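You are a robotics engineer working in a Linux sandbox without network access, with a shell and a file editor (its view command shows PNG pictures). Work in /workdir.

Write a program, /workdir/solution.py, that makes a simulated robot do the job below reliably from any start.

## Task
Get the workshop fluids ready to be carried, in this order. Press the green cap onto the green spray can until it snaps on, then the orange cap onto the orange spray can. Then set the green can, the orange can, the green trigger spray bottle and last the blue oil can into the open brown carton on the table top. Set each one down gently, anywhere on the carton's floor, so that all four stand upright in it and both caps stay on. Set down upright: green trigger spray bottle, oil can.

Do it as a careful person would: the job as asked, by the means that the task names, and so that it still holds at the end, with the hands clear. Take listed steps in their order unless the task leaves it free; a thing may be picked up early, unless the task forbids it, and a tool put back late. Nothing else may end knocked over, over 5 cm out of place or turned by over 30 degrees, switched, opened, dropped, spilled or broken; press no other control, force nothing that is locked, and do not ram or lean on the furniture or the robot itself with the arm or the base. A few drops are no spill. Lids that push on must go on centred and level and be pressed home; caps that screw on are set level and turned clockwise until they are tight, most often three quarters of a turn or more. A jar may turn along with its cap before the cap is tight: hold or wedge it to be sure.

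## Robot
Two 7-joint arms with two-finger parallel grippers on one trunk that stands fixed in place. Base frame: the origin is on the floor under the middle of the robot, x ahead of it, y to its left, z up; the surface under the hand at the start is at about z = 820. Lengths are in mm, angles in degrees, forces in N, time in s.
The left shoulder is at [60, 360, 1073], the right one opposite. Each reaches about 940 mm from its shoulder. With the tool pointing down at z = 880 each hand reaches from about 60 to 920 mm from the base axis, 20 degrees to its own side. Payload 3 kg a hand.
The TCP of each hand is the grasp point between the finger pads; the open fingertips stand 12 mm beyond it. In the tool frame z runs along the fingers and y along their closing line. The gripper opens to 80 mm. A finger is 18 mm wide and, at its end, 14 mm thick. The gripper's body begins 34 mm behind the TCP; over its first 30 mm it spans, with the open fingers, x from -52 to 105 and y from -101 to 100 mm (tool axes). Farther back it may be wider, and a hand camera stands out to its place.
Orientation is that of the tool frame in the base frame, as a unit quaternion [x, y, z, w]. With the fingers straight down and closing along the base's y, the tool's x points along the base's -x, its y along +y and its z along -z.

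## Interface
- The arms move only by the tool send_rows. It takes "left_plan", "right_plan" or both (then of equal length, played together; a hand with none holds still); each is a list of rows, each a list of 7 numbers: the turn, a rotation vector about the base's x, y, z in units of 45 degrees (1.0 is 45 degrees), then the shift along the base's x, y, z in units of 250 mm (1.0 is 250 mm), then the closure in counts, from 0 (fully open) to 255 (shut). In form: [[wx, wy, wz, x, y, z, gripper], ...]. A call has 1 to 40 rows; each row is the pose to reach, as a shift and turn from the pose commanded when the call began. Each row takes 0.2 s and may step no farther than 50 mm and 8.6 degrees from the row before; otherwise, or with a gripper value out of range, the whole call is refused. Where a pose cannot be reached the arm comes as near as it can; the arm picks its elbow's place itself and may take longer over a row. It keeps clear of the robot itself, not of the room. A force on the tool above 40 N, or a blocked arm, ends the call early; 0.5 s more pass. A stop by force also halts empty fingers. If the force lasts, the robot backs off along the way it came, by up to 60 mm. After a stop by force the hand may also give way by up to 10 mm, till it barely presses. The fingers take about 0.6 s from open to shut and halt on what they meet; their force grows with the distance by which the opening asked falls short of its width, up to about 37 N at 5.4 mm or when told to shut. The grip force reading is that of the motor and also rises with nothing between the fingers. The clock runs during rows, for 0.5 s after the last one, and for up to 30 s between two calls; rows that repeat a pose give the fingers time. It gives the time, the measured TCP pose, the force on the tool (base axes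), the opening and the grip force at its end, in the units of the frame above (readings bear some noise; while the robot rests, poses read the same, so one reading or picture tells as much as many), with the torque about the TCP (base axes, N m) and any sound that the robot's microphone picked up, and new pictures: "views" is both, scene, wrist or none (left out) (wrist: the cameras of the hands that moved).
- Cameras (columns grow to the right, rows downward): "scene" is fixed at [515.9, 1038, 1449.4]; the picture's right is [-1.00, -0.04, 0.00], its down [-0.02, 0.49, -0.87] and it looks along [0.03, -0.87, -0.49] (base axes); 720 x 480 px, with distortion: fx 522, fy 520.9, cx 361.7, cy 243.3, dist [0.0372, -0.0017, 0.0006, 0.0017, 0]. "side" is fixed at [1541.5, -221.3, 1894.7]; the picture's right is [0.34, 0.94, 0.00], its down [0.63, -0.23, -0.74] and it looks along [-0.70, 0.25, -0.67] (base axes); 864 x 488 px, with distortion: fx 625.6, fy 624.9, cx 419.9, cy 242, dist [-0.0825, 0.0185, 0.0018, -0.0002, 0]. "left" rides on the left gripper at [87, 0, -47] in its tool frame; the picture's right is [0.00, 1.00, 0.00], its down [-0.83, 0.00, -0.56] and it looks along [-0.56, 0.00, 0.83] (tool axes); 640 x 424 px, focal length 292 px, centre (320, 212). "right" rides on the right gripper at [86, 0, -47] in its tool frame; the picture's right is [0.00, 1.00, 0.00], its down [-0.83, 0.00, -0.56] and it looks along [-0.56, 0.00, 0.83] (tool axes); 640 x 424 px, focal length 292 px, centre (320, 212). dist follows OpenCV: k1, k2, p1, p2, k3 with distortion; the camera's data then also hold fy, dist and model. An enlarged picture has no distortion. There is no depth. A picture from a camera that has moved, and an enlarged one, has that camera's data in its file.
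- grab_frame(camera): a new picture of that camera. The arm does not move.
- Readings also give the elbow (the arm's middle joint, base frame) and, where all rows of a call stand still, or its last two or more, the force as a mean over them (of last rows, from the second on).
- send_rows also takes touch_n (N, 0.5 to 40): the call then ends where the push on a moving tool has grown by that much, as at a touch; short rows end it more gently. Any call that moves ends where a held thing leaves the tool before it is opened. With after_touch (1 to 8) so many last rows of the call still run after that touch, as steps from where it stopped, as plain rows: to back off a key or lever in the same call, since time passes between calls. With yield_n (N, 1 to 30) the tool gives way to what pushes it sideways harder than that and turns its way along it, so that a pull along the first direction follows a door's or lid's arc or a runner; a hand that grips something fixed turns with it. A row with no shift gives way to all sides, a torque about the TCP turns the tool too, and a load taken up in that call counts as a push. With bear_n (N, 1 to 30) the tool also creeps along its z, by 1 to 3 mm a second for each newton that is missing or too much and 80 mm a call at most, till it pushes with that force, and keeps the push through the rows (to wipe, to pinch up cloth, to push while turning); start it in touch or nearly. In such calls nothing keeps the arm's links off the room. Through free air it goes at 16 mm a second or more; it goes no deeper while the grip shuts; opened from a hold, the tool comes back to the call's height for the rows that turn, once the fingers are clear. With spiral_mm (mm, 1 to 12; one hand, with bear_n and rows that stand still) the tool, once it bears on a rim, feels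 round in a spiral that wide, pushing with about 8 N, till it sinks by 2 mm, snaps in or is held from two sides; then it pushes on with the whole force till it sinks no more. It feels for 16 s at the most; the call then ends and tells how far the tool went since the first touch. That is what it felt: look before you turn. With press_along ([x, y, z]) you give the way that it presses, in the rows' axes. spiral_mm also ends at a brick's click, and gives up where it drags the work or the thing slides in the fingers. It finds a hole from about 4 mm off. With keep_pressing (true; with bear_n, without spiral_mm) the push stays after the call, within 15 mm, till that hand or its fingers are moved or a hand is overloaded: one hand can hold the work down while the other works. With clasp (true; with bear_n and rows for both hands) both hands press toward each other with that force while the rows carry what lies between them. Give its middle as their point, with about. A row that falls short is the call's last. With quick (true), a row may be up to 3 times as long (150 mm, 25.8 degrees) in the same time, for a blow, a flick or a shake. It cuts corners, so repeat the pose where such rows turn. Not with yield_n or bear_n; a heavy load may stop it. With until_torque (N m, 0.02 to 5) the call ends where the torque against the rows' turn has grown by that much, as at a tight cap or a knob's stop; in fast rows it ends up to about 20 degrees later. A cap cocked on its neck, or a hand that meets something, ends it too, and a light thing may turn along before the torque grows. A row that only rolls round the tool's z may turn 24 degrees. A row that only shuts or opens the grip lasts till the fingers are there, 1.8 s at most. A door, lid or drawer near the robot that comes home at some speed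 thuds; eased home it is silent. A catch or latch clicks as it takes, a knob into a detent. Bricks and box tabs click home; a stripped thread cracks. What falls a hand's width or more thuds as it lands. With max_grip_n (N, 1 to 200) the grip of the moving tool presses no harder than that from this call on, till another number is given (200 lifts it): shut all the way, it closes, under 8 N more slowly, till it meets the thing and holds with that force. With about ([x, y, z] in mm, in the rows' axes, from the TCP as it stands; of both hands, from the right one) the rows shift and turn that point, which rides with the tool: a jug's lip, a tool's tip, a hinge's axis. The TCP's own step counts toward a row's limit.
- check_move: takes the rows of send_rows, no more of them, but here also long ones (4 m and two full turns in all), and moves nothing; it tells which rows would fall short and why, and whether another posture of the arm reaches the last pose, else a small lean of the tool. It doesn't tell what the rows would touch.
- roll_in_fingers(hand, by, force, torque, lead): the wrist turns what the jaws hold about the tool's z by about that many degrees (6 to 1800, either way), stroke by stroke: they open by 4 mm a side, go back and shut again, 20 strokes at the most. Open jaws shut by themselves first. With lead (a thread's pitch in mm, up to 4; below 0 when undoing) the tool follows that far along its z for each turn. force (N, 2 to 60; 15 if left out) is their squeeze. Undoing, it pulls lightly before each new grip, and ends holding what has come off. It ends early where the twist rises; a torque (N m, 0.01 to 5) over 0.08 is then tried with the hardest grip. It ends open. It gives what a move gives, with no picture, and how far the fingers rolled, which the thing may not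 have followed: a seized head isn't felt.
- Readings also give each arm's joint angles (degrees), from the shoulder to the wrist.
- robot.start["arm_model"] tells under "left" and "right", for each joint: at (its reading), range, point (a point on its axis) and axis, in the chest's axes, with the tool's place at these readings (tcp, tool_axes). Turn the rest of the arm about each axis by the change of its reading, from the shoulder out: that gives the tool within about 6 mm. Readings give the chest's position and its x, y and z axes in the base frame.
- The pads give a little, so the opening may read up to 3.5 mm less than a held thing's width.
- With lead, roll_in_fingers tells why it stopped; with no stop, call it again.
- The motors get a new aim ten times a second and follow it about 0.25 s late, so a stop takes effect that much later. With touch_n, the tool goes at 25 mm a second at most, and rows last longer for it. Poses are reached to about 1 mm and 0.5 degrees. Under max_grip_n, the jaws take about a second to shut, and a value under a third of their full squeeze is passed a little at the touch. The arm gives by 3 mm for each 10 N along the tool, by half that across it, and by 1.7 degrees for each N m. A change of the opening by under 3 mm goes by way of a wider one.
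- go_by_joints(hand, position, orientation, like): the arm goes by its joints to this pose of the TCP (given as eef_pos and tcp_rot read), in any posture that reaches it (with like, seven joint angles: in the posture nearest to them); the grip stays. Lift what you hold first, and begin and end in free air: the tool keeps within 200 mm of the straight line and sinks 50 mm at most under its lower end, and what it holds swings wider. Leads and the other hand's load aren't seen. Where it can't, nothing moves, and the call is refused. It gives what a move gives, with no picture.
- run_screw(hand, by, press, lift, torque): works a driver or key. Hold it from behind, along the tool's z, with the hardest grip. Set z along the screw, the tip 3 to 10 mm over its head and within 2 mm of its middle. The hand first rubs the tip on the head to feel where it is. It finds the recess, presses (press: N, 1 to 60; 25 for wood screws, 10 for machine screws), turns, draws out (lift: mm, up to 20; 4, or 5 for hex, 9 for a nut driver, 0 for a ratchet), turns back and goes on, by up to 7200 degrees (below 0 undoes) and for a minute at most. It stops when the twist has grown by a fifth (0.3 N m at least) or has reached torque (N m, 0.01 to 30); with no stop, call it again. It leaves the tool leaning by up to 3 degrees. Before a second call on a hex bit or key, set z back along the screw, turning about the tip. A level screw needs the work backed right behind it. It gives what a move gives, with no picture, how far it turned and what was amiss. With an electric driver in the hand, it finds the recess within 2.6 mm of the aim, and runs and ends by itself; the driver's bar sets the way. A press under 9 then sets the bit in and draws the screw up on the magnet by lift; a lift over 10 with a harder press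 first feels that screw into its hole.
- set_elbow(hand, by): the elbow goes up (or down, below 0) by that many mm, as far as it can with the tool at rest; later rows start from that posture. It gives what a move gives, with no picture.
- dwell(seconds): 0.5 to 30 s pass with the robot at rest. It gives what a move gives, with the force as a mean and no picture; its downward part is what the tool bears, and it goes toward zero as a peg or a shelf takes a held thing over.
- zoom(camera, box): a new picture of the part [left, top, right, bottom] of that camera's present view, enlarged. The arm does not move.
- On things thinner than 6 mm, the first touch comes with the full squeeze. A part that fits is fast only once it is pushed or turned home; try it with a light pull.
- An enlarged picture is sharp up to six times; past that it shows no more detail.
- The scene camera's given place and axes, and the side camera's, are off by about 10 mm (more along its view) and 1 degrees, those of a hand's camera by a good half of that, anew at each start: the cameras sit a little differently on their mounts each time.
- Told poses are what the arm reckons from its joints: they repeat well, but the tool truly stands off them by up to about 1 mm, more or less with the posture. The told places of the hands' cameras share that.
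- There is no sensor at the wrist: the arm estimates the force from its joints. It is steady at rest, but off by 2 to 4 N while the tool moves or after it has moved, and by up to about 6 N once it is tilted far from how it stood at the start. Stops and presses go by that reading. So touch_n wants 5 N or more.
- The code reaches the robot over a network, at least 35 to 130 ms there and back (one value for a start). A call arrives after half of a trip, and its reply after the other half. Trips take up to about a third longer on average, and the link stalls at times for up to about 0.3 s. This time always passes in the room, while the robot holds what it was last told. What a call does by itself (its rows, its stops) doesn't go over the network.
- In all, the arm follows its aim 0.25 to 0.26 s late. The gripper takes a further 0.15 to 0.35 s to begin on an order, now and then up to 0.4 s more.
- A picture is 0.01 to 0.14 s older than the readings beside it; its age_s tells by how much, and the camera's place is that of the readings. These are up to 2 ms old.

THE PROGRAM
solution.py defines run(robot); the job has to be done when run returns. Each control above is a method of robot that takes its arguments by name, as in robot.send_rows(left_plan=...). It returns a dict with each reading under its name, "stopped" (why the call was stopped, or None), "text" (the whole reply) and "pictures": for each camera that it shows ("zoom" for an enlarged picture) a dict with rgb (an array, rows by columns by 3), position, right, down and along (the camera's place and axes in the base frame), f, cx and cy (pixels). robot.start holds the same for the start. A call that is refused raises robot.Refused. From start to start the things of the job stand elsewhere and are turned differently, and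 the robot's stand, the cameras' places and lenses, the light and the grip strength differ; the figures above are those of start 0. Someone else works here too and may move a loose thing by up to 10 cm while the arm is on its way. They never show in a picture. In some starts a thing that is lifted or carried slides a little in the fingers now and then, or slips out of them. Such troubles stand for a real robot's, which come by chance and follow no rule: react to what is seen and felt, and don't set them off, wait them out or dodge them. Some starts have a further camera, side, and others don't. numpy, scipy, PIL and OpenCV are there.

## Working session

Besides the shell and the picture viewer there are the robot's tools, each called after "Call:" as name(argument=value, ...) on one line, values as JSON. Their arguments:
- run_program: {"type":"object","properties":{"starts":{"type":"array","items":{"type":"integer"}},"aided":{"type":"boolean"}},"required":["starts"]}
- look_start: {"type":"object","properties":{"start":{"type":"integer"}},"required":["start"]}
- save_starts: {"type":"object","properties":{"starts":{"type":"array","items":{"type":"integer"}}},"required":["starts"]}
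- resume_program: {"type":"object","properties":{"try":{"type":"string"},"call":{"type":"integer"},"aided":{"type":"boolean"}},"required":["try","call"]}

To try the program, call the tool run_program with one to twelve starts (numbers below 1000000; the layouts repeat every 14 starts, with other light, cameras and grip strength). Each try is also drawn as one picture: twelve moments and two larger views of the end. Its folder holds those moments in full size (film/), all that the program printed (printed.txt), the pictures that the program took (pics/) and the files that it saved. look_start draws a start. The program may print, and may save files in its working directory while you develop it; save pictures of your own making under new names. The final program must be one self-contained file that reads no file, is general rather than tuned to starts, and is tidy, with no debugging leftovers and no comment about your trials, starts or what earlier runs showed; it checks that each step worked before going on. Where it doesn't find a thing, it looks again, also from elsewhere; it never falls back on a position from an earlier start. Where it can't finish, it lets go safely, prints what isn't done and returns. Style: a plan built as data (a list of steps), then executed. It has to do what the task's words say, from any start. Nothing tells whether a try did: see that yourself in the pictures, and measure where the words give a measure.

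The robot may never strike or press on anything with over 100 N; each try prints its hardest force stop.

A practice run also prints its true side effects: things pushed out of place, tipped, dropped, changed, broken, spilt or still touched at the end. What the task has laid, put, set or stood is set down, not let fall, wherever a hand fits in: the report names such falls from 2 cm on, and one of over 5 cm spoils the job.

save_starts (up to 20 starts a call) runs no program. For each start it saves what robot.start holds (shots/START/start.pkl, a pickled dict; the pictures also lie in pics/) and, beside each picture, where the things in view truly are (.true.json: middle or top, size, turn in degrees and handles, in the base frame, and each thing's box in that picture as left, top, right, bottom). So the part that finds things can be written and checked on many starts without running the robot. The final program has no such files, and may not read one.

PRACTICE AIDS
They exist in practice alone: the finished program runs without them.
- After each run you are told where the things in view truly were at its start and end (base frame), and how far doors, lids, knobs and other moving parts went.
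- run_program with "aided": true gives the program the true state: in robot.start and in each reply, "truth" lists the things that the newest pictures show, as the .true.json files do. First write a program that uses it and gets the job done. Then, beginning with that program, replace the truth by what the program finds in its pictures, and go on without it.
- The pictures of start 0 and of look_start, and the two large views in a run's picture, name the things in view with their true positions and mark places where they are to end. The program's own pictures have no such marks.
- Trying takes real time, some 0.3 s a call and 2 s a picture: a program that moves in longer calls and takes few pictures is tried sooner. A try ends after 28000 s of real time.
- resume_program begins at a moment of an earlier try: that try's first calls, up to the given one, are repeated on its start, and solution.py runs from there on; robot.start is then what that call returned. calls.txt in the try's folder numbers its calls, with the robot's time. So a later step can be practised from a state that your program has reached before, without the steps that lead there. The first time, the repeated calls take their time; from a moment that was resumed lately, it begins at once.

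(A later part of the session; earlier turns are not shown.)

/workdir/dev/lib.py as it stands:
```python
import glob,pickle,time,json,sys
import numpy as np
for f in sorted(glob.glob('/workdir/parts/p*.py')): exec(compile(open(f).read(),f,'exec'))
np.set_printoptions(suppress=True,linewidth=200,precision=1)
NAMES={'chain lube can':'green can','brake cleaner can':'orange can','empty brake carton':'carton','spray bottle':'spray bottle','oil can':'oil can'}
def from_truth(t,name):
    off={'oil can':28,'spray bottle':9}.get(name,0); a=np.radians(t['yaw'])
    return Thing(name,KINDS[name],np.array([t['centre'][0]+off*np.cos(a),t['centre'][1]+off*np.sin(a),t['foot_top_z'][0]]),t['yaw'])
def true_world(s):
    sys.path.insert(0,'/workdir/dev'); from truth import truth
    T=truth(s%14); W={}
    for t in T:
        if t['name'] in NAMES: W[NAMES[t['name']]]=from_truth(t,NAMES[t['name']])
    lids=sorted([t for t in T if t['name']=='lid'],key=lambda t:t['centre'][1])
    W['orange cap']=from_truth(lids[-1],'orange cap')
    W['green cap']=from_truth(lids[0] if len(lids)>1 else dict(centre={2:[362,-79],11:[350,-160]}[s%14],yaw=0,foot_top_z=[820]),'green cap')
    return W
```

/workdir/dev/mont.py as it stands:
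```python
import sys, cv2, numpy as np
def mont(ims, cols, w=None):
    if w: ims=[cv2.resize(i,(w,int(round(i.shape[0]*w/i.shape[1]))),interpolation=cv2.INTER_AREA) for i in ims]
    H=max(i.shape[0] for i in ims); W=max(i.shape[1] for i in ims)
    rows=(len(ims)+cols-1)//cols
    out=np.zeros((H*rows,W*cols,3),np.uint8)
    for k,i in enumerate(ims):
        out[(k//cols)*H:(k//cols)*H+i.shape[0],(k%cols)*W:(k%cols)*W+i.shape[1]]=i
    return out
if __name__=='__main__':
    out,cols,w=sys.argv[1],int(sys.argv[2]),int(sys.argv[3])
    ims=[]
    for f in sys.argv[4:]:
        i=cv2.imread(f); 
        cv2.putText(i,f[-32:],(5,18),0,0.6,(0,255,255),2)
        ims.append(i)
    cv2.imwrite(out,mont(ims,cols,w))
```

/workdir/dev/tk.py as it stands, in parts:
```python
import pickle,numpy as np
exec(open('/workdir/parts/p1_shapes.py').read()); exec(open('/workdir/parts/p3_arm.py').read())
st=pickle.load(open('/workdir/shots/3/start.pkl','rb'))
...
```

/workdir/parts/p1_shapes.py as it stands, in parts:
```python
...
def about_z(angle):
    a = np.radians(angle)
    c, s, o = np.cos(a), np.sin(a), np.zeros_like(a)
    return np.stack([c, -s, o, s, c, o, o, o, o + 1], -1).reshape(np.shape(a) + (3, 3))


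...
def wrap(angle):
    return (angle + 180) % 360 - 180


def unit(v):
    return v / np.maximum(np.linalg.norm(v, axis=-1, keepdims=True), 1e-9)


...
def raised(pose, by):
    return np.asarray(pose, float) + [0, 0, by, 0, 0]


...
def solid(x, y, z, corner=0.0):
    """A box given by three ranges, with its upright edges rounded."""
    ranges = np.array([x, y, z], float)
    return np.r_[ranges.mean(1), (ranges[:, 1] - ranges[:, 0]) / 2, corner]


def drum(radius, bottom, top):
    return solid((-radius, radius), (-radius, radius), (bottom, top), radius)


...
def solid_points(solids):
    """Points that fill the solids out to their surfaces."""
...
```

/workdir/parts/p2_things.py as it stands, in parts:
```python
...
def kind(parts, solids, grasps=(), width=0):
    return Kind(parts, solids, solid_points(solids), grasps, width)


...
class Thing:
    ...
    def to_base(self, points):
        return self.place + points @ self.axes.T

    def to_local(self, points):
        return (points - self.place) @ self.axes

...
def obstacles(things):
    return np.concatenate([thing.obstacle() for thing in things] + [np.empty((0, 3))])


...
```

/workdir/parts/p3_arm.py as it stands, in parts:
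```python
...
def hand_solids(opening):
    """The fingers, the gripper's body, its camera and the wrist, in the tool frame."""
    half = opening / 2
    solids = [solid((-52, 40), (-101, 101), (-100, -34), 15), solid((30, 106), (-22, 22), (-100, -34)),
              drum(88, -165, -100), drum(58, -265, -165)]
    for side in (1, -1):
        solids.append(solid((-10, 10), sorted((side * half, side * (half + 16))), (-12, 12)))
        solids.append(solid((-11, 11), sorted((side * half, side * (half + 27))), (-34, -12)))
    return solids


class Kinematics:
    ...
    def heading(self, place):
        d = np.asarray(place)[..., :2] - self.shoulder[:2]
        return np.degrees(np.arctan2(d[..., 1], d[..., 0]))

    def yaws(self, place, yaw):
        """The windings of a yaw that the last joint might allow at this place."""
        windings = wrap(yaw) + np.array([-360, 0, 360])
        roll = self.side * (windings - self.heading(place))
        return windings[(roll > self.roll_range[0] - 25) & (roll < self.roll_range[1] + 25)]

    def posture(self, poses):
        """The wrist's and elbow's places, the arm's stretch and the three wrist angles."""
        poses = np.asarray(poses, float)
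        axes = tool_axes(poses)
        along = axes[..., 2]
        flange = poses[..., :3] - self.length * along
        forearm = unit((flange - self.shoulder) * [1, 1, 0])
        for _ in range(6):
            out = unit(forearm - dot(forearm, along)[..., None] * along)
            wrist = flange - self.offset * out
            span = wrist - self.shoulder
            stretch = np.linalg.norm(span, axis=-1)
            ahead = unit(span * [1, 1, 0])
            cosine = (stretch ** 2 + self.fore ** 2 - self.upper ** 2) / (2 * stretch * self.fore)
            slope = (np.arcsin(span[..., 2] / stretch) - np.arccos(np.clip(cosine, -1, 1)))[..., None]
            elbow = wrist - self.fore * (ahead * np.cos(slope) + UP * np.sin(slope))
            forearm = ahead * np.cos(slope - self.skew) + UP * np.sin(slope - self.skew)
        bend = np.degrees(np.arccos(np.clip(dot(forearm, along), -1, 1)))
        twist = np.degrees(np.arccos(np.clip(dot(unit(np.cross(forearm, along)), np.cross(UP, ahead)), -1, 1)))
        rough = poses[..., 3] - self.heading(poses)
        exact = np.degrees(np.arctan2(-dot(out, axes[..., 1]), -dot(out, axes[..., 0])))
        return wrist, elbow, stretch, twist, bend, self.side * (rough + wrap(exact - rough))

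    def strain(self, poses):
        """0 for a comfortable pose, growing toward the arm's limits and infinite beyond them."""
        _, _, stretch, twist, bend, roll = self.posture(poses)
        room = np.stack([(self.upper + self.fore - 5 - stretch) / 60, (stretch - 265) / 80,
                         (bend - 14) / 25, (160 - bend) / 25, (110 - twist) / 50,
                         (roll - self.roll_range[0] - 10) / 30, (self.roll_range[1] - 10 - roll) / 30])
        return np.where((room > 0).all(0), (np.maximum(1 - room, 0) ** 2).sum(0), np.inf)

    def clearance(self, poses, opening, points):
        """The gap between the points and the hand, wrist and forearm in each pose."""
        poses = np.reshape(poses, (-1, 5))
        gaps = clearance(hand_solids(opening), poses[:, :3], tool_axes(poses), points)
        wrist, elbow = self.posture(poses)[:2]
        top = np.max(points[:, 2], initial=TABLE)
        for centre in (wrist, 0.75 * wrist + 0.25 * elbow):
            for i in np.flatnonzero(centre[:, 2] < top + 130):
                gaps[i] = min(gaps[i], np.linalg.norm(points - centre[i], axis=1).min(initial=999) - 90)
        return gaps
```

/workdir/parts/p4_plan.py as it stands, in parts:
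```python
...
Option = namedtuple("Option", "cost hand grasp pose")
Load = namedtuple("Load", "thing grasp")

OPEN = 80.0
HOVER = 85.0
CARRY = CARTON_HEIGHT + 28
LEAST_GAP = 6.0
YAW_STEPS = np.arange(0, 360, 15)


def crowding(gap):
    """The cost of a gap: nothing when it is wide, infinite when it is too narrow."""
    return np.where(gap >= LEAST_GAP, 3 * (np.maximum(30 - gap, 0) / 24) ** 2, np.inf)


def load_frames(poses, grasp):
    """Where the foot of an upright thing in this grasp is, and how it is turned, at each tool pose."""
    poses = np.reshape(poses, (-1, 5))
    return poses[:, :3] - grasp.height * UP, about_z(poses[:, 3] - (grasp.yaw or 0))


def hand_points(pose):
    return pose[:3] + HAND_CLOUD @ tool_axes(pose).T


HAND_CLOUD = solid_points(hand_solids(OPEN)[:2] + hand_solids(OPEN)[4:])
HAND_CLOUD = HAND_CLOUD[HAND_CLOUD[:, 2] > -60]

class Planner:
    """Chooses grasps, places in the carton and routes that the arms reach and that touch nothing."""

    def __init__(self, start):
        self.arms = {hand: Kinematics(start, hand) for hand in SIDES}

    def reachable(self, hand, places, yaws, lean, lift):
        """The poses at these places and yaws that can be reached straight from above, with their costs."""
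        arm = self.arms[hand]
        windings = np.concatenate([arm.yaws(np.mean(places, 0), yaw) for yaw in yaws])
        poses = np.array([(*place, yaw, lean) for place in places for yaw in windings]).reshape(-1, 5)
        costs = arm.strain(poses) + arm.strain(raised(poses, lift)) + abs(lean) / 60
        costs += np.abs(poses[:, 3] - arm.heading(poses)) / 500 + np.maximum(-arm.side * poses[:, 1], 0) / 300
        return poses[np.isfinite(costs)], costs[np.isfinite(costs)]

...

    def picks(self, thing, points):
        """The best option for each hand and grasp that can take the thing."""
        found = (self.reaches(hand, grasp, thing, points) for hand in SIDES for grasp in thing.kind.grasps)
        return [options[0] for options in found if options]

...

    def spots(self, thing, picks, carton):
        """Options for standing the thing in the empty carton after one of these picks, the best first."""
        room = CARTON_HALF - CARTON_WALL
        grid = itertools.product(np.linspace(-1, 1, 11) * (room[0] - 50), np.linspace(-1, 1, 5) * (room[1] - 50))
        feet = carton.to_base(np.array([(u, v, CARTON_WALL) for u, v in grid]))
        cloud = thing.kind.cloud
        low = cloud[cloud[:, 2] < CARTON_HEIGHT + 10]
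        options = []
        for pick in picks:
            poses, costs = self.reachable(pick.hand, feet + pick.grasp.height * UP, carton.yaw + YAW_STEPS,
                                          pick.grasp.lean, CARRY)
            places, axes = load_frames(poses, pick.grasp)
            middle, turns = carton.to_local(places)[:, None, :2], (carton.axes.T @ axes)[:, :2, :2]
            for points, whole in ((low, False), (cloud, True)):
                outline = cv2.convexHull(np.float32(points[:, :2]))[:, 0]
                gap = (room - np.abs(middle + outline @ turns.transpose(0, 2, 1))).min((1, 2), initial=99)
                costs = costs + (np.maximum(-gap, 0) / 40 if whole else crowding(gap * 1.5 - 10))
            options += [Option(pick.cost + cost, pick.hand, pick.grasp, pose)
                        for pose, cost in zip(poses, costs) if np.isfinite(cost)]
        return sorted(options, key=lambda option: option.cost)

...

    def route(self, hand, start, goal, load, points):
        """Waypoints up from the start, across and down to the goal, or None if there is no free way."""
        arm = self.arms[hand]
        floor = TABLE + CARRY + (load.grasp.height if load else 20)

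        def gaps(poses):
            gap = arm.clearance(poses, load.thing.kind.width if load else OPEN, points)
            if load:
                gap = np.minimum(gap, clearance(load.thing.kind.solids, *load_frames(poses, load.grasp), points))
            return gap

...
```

View /workdir/dev/m1.png

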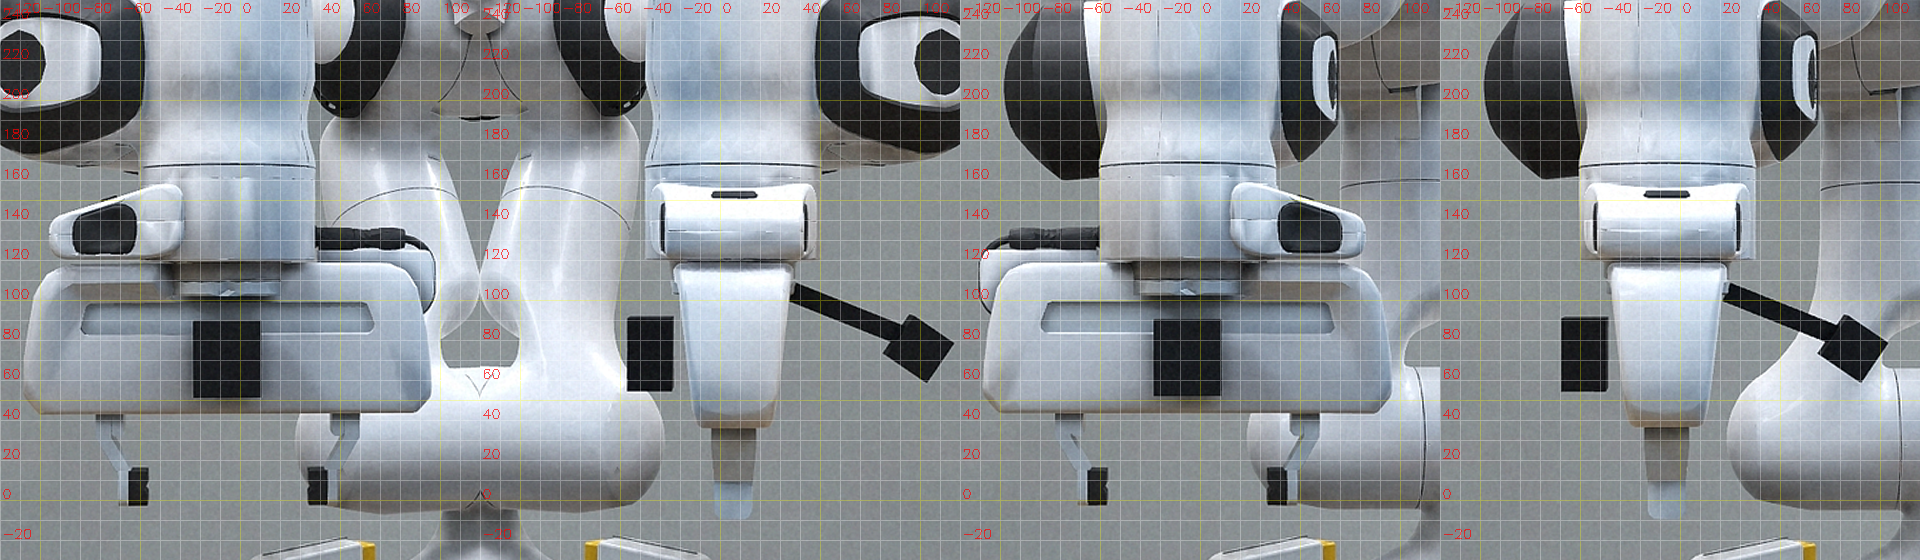

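```bash
cd /workdir; python3 - <<'E'
s=open('parts/p3_arm.py').read()
a=s.index('    solids = [solid((-52, 40)'); b=s.index('    for side in (1, -1):')
s=s[:a]+'''    solids = [solid((-24, 24), (-102, 102), (-62, -34), 12), solid((-31, 31), (-103, 103), (-112, -62), 15),
              solid((-53, 110), (-19, 19), (-100, -43)), solid((-44, 44), (-104, 104), (-152, -108), 35),
              drum(48, -260, -150)]
'''+s[b:]
s=s.replace('"""The wrist\'s and elbow\'s places, the arm\'s stretch and the three wrist angles."""','"""Balls that cover the wrist and forearm, the arm\'s stretch and the three wrist angles."""')
s=s.replace('''        twist = np.degrees(np.arccos(np.clip(dot(unit(np.cross(forearm, along)), np.cross(UP, ahead)), -1, 1)))
''','''        hinge = unit(np.cross(forearm, along))
        twist = np.degrees(np.arccos(np.clip(dot(hinge, np.cross(UP, ahead)), -1, 1)))
''')
s=s.replace('''        return wrist, elbow, stretch,''','''        balls = np.stack([wrist + k * (elbow - wrist) + side * hinge for k in (0, 0.2, 0.4) for side in (38, -38)], -2)
        return balls, stretch,''')
s=s.replace("_, _, stretch, twist, bend, roll = self.posture(poses)","_, stretch, twist, bend, roll = self.posture(poses)")
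a=s.index('        wrist, elbow = self.posture(poses)[:2]')
s=s[:a]+'''        balls = self.posture(poses)[0]
        for i, j in np.argwhere(balls[..., 2] < np.max(points[:, 2], initial=0) + 100):
            gaps[i] = min(gaps[i], np.linalg.norm(points - balls[i, j], axis=1).min() - 64)
        return gaps

'''
open('parts/p3_arm.py','w').write(s)
s=open('parts/p4_plan.py').read()
a=s.index('HAND_CLOUD = solid_points'); b=s.index('class Planner')
s=s[:a]+'''def standing_at(thing, option):
    """The thing as it stands when the tool is at this option's pose."""
    return replace(thing, place=option.pose[:3] - option.grasp.height * UP,
                   yaw=option.pose[3] - (option.grasp.yaw or 0))


class FloorPlan:
    """Maps over the carton's floor that give the distance to the nearest of some points."""
    CELL = 4.0
    HALF = CARTON_HALF + 70

    def __init__(self, carton):
        self.carton = carton
        self.shape = tuple(np.int32(2 * self.HALF / self.CELL) + 1)

    def cells(self, points):
        return np.int32(np.round((self.carton.to_local(points)[..., :2] + self.HALF) / self.CELL))

    def distances(self, points):
        cells = self.cells(points)
        free = np.ones(self.shape, np.uint8)
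        free[tuple(cells[((cells >= 0) & (cells < self.shape)).all(1)].T)] = 0
        return np.minimum(cv2.distanceTransform(free, cv2.DIST_L2, 5) * self.CELL, 99)


'''+s[b:]
s=s.replace('''YAW_STEPS = np.arange(0, 360, 15)
''','''YAW_STEPS = np.arange(0, 360, 15)
HAND_CLOUD = solid_points(hand_solids(OPEN))
''')
a=s.index('    def spots('); b=s.index('    def route(')
s=s[:a]+'''    def spots(self, thing, picks, carton, standing):
        """The best option for each place and turn in which the thing can be stood in the carton."""
        room = CARTON_HALF - CARTON_WALL
        grid = itertools.product(np.linspace(-1, 1, 11) * (room[0] - 50), np.linspace(-1, 1, 4) * (room[1] - 50))
        feet = carton.to_base(np.array([(u, v, CARTON_WALL) for u, v in grid]))
        cloud = thing.kind.cloud
        outlines = [cv2.convexHull(np.float32(part[:, :2]))[:, 0] for part in (cloud[cloud[:, 2] < 100], cloud)]
        options = []
        for pick in picks:
            poses, costs = self.reachable(pick.hand, feet + pick.grasp.height * UP, carton.yaw + YAW_STEPS,
                                          pick.grasp.lean, CARRY)
            places, axes = load_frames(poses, pick.grasp)
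            middles, turns = carton.to_local(places)[:, None, :2], (axes.transpose(0, 2, 1) @ carton.axes)[:, :2, :2]
            low, whole = ((room - np.abs(middles + outline @ turns)).min((1, 2), initial=99) for outline in outlines)
            costs = costs + pick.cost + crowding(1.8 * low - 12) + np.maximum(-whole, 0) / 30
            options += [Option(cost, pick.hand, pick.grasp, pose)
                        for pose, cost in zip(poses, costs) if np.isfinite(cost)]

        contents, everything = obstacles(standing), obstacles(standing + [carton])
        best, squeeze = {}, {}
        for option in sorted(options, key=lambda option: option.cost):
            there = standing_at(thing, option)
            key = (*there.place.round(), 0 if option.grasp.yaw is None else round(there.yaw - carton.yaw) % 360)
            if key not in squeeze:
                squeeze[key] = float(crowding(clearance(thing.kind.solids, there.place, there.axes, contents)[0] - 4))
            cost, to_beat = option.cost + squeeze[key], best[key].cost if key in best else np.inf
            if cost < to_beat - 0.1:
                cost += crowding(self.arms[option.hand].clearance(option.pose, OPEN, everything)[0])
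                if cost < to_beat:
                    best[key] = option._replace(cost=cost)
        return list(best.values())

    def layouts(self, things, picks, carton, standing):
        """Options for the first of these things that leave room for the later ones, the best first.

        The search runs from the last thing to the first. Each claims the room that it and the hand need
        at its spot and where it is taken from; the earlier ones have to stand clear of that.
        """
        plan = FloorPlan(carton)
        floor = tuple(slice(int(120 / plan.CELL), -int(120 / plan.CELL)) for _ in "uv")
        branches = [(0.0, np.full(plan.shape, 99.0), None)]
        for index, thing in reversed(list(enumerate(things))):
            options = self.spots(thing, picks[index], carton, standing)
            if not options:
                if index == 0:
                    return []
                continue
            placed = [standing_at(thing, option) for option in options]
            costs = np.array([option.cost for option in options])
            outline = cv2.convexHull(np.float32(thing.kind.cloud[:, :2]))[:, 0]
            outline = np.concatenate([np.c_[outline * k, np.zeros(len(outline))] for k in (1, 0.5)])
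            cells = np.array([plan.cells(there.to_base(outline)) for there in placed])
            cells = np.clip(cells, 0, np.array(plan.shape) - 1)
            top = TABLE + 10 + max((earlier.kind.cloud[:, 2].max() for earlier in things[:index]), default=0)
            claims, grown = {}, []
            for total, free, _ in branches:
                totals = total + costs + crowding(free[cells[..., 0], cells[..., 1]].min(1) - 6)
                for i in np.argsort(totals)[:max(8, 500 // len(branches))]:
                    if not np.isfinite(totals[i]):
                        break
                    if i not in claims:
                        pick = next(p for p in picks[index] if p[1:3] == options[i][1:3])
                        points = np.concatenate([placed[i].to_base(thing.kind.cloud),
                                                 hand_points(options[i].pose), hand_points(pick.pose)])
                        claims[i] = plan.distances(points[points[:, 2] < top])
                    left = np.minimum(free, claims[i])
                    grown.append((totals[i] + 2 * index * (left[floor] < 50).mean(), totals[i], left, options[i]))
            if grown:
                branches = [branch[1:] for branch in sorted(grown, key=lambda branch: branch[0])[:250]]
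            elif index == 0:
                return sorted(options, key=lambda option: option.cost)
        return list({id(option): option for _, _, option in branches}.values())

'''+s[b:]
open('parts/p4_plan.py','w').write(s)
E
cd dev; python3 tp.py
```

```text
0 |r 0 c0.2^215|l 28 c1.9^215|r 15 c0.3+0.8^121|l 0 c0.0+0.3^121|l 12 c0.4+1.8^263 NOLAYOUT(oil can,7) 5s
1 |r 0 c0.7^215|l 0 c0.7^215|r 0 c0.0+0.6^121|l 15 c0.5+1.6^121|r 0 c0.4+1.1^121|r -30 c0.6+1.0^121 8s
2 |r -15 c1.3^215|l 28 c2.5^215|r -15 c0.3+0.3^121|l 15 c0.3+4.1^121|l 0 c0.1+5.3 NOROUTE|l 30 c0.7+3.7^121 7s
3 |r 15 c1.1^215|l 0 c0.3^215|r 40 c0.8+2.9^121|l 0 c0.0+0.9^121|l 12 c0.4+1.9^121|r 30 c0.6+1.4^121 6s
4 |r 15 c1.1^215|l 15 c2.8^215|r 15 c0.3+0.3^121|l 0 c0.0+1.5^121|l 30 c1.3+3.2^121|l -30 c1.0+7.4^121 5s
5 |r 0 c0.1^215|l -28 c2.7^215|r 15 c0.3+0.4^121|l 15 c0.3+0.4^121|l -30 c0.7+2.6^263 NOLAYOUT(oil can,4) 4s
6 |r -15 c1.2^215|l -15 c1.0^215|r 0 c0.0+0.6^121|l 0 c0.0+1.3^121|l 0 c0.1+1.2^121|l -30 c1.5+0.8^121 8s
7 |r 0 c0.1^215|l 15 c2.1^263|r 15 c0.3+0.3^121|l 0 c0.0+0.4^121|l 15 c0.4+1.8^121 NOLAYOUT(oil can,8) 5s
8 |r 0 c0.7^215|l 0 c3.1^215|r 0 c0.0+0.9^121|l 0 c0.0+0.8^121|l 0 c0.0+2.0^213|r -38 c0.7+2.1^121 7s
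9 |r 15 c1.6^215|l 0 c0.2^215|r 15 c0.3+0.4^121|l 15 c0.3+0.3^121|l -30 c0.5+2.2^213 NOLAYOUT(oil can,6) 4s
10 |r 0 c0.5^215|l 0 c0.7^215|r 15 c0.3+1.1^121|l 15 c0.4+1.3^213|l 0 c0.1+0.9^121|r -30 c0.6+4.6^121 8s
11 |r 0 c3.2^215|l 28 c2.3^215|r 0 c0.4+0.0^121|l 15 c0.3+0.5^121|r 0 c0.6+1.2^213 NOLAYOUT(oil can,8) 7s
12 |r 28 c1.9^215|l 0 c0.1^215|r 28 c0.7+0.5^121|l 40 c0.8+4.1^121|r 12 c1.1+2.6^121|r 30 c0.6+1.3^121 6s
13 |r -15 c1.2^215|l 15 c3.4^215|r 28 c0.5+1.2^121|l 40 c0.8+2.9^263|l -42 c0.9+2.8^121|l -30 c0.6+1.7^121 6s
```

View /workdir/dev/m1.png

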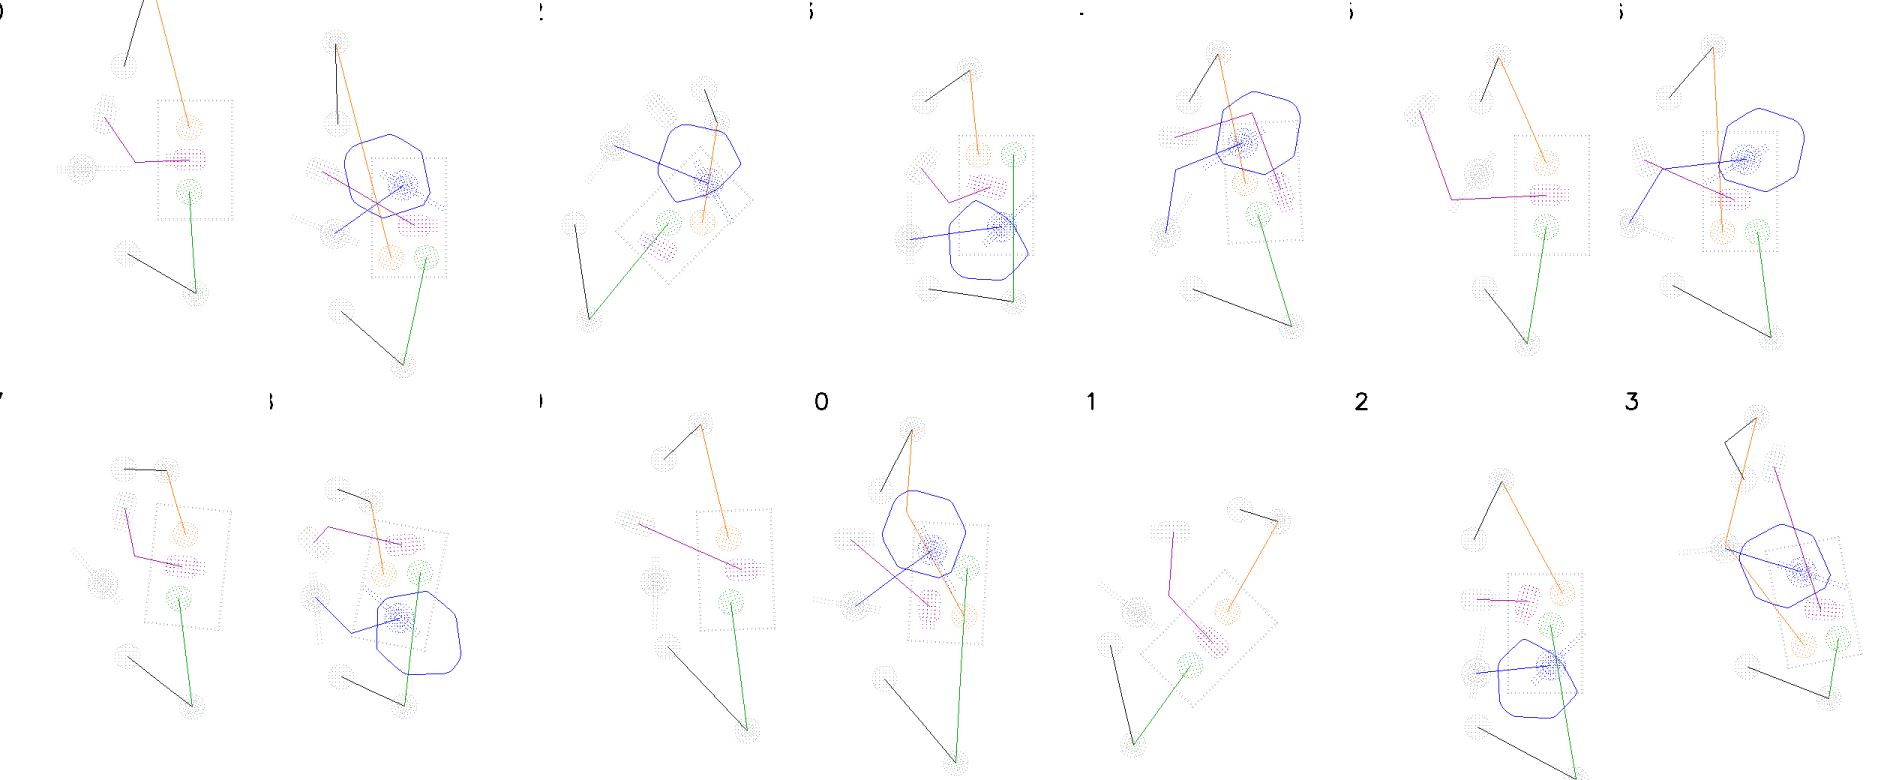

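```bash
cd /workdir; python3 - <<'E'
s=open('parts/p4_plan.py').read()
a=s.index('    def reachable('); b=s.index('    def picks(')
s=s[:a]+'''    def reachable(self, hand, targets, lean, lift):
        """The poses at these targets (x, y, z, yaw) that can be reached straight from above, with their costs."""
        arm = self.arms[hand]
        poses = np.array([(*target[:3], wrap(target[3]) + winding, lean)
                          for target in targets for winding in (-360, 0, 360)])
        costs = arm.strain(poses) + arm.strain(raised(poses, lift)) + abs(lean) / 60
        costs += np.abs(poses[:, 3] - arm.heading(poses)) / 500 + np.maximum(-arm.side * poses[:, 1], 0) / 300
        return poses[np.isfinite(costs)], costs[np.isfinite(costs)]

    def reaches(self, hand, grasp, thing, points, lift=CARRY, above=0.0):
        """Options for bringing the tool to a thing in this grasp, the best first."""
        yaws = YAW_STEPS if grasp.yaw is None else [thing.yaw + grasp.yaw]
        place = thing.place + (above + grasp.height) * UP
        poses, costs = self.reachable(hand, [(*place, yaw) for yaw in yaws], grasp.lean, lift)
        if not len(poses) or hand_points(poses[0])[:, 2].min() < TABLE + 12:
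            return []
        costs = costs + crowding(self.arms[hand].clearance(poses, OPEN, points))
        return [Option(costs[i], hand, grasp, poses[i]) for i in np.argsort(costs) if np.isfinite(costs[i])]

'''+s[b:]
a=s.index('    def spots('); b=s.index('        contents, everything =')
s=s[:a]+'''    def spots(self, thing, picks, carton, standing):
        """The best option for each place and turn in which the thing can be stood in the carton."""
        room = CARTON_HALF - CARTON_WALL
        cloud = thing.kind.cloud
        grid = np.array(list(itertools.product(np.linspace(0, 1, 9), np.linspace(0, 1, 3))))
        feet, overhang = {}, {}
        for turn in YAW_STEPS:
            turned = (cloud @ about_z(turn if thing.kind.grasps[0].yaw is not None else 0).T)
            low = turned[turned[:, 2] < CARTON_HEIGHT + 10, :2]
            first, last = WALL_GAP - room - low.min(0), room - WALL_GAP - low.max(0)
            spots = first + grid * (last - first)
            feet[turn] = carton.to_base(np.c_[spots, np.full(len(spots), CARTON_WALL)])
            beyond = np.maximum(spots + turned[:, :2].max(0), -spots - turned[:, :2].min(0)) - room
            overhang.update({(*foot.round(), turn): max(over.max(), 0) for foot, over in zip(feet[turn], beyond)})
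        options = []
        for pick in picks:
            targets = [(*foot + pick.grasp.height * UP, carton.yaw + turn + (pick.grasp.yaw or 0))
                       for turn in YAW_STEPS for foot in feet[turn]]
            options += [Option(pick.cost + cost, pick.hand, pick.grasp, pose)
                        for pose, cost in zip(*self.reachable(pick.hand, targets, pick.grasp.lean, CARRY))]

'''+s[b:]
# simpler overhang
s=s.replace("feet, overhang = {}, {}","feet = {}")
a=s.index("            beyond = np.maximum(spots"); b=s.index("        options = []\n        for pick in picks:\n            targets")
s=s[:a]+s[b:]
s=s.replace("""                squeeze[key] = float(crowding(clearance(thing.kind.solids, there.place, there.axes, contents)[0] - 4))
""","""                overhang = (np.abs(carton.to_local(there.to_base(cloud))[:, :2]) - room).max()
                gap = clearance(thing.kind.solids, there.place, there.axes, contents)[0]
                squeeze[key] = float(crowding(gap - 2)) + max(overhang, 0) / 25
""")
a=s.index('    def layouts('); b=s.index('    def route(')
s=s[:a]+'''    def layouts(self, things, picks, carton, standing):
        """Options for the first of these things that leave room for the later ones, the best first.

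        A later thing claims the room that it and the hand need at its spot and where it is taken from.
        A beam search chooses spots for all, so that the earlier things stand clear of those claims.
        """
        plan, stages = FloorPlan(carton), []
        for thing, its_picks in zip(things, picks):
            options = sorted(self.spots(thing, its_picks, carton, standing), key=lambda option: option.cost)
            if not options:
                if not stages:
                    return []
                continue
            placed = [standing_at(thing, option) for option in options]
            clashes = [np.empty((len(stage.options), len(options)), np.float32) for stage in stages]
            top = TABLE + 10 + max((stage.height for stage in stages), default=0)
            at_pick = {pick[1:3]: hand_points(pick.pose) for pick in its_picks}
            for i, (there, option) in enumerate(zip(placed, options) if stages else ()):
                points = np.concatenate([there.to_base(thing.kind.cloud), hand_points(option.pose),
                                         at_pick[option[1:3]]])
                distances = plan.distances(points[points[:, 2] < top])
                for stage, clash in zip(stages, clashes):
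                    clash[:, i] = np.minimum(crowding(distances[stage.cells].min(1) - 4), CLASH)
            for stage, clash in zip(stages, clashes):
                stage.clashes.append(clash)
            outline = cv2.convexHull(np.float32(thing.kind.cloud[:, :2]))[:, 0]
            outline = np.concatenate([np.c_[k * outline, np.zeros(len(outline))] for k in (1, 0.5)])
            cells = np.clip([plan.cells(there.to_base(outline)) for there in placed], 0, np.array(plan.shape) - 1)
            stages.append(Stage(options, (cells[..., 0], cells[..., 1]), thing.kind.cloud[:, 2].max(), []))

        beam = [(0.0, None, [np.float32([option.cost for option in stage.options]) for stage in stages])]
        for stage in stages:
            grown = []
            for total, first, (costs, *later) in beam:
                bounds = total + costs + sum((rest + clash).min(1) for rest, clash in zip(later, stage.clashes))
                for i in np.argsort(bounds)[:40 if first is None else 12]:
                    grown.append((bounds[i], total + costs[i], first or stage.options[i],
                                  [rest + clash[i] for rest, clash in zip(later, stage.clashes)]))
            beam = [branch[1:] for branch in sorted(grown, key=lambda branch: branch[0])[:300]]
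        return list({id(first): first for _, first, _ in beam}.values())

'''+s[b:]
s=s.replace('''Load = namedtuple("Load", "thing grasp")
''','''Load = namedtuple("Load", "thing grasp")
Stage = namedtuple("Stage", "options cells height clashes")
''').replace("LEAST_GAP = 6.0\n","LEAST_GAP = 6.0\nWALL_GAP = 15.0\nCLASH = 100.0\n")
open('parts/p4_plan.py','w').write(s)
s=open('parts/p3_arm.py').read()
a=s.index('    def yaws('); b=s.index('    def posture(')
open('parts/p3_arm.py','w').write(s[:a]+s[b:])
E
cd dev; python3 tp.py
```

```text
0 |r 0 c0.2^215|l 28 c1.9^215|r 28 c0.6+1.2^121|l 15 c0.3+0.4^121|l -15 c0.4+0.7^121|l 30 c1.3+1.2^188 5s
1 |r 0 c0.7^215|l 0 c0.7^215|r 0 c0.0+0.0^121|l 0 c0.1+0.0^121|l 0 c0.0+0.6^263|r -30 c0.6+0.6^121 9s
2 |r -15 c1.3^215|l 28 c2.5^215|r -15 c0.3+0.3^121|l 0 c0.1+0.4^121|l 12 c0.3+0.4^121|l 30 c0.7+0.7^121 7s
3 |r 15 c1.1^215|l 0 c0.3^215|r 28 c0.5+0.6^121|l 15 c0.3+0.6^121|l 0 c0.2+0.4^121|r 30 c0.6+1.0^121 5s
4 |r 15 c1.1^215|l 15 c2.8^215|r 28 c0.6+0.6^121|l 15 c0.3+0.7^121|l 15 c0.3+0.3^121|l -38 c1.1+1.2^263 6s
5 |r 0 c0.1^215|l -28 c2.7^215|r 28 c0.6+0.8^121|l 28 c0.6+1.3^121|l -30 c0.7+1.7^188|l 30 c0.8+1.2^121 4s
6 |r -15 c1.2^215|l -15 c1.0^215|r 0 c0.0+0.4^121|l 0 c0.0+0.2^121|l 0 c0.1+0.0^121|r -30 c1.3+0.6^121 8s
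7 |r 0 c0.1^215|l 15 c2.1^263|r 28 c0.6+0.7^121|l 15 c0.3+0.7^121|l 0 c0.2+0.3^121|r 30 c0.7+1.4^121 6s
8 |r 0 c0.7^215|l 0 c3.1^215|r 0 c0.0+0.0^121|l 0 c0.0+0.0^121|l 0 c0.0+0.5^263|r -30 c0.6+0.7^121 7s
9 |r 15 c1.6^215|l 0 c0.2^215|r 28 c0.6+0.8^121|l 28 c0.6+0.8^121|l -15 c0.3+0.8^121|l 30 c0.6+1.3^188 5s
10 |r 0 c0.5^215|l 0 c0.7^215|r 0 c0.0+0.0^121|l 0 c0.0+0.0^121|l 0 c0.1+0.5^263|r -30 c0.6+0.7^121 8s
11 |r 0 c3.2^215|l 28 c2.3^215|r 0 c0.4+0.1^121|l 15 c0.3+0.4^121|r 0 c0.6+0.2^188|r -30 c0.7+1.0^121 9s
12 |r 28 c1.9^215|l 0 c0.1^215|r 28 c0.7+1.2^121|l 15 c0.3+0.4^121|r 15 c0.8+0.4^213|r 30 c0.6+1.1^121 6s
13 |r -15 c1.2^215|l 15 c3.4^215|r 28 c0.5+0.7^121|l 28 c0.6+0.6^121|l 0 c0.2+1.1^188|r -30 c2.0+1.0^121 5s
```

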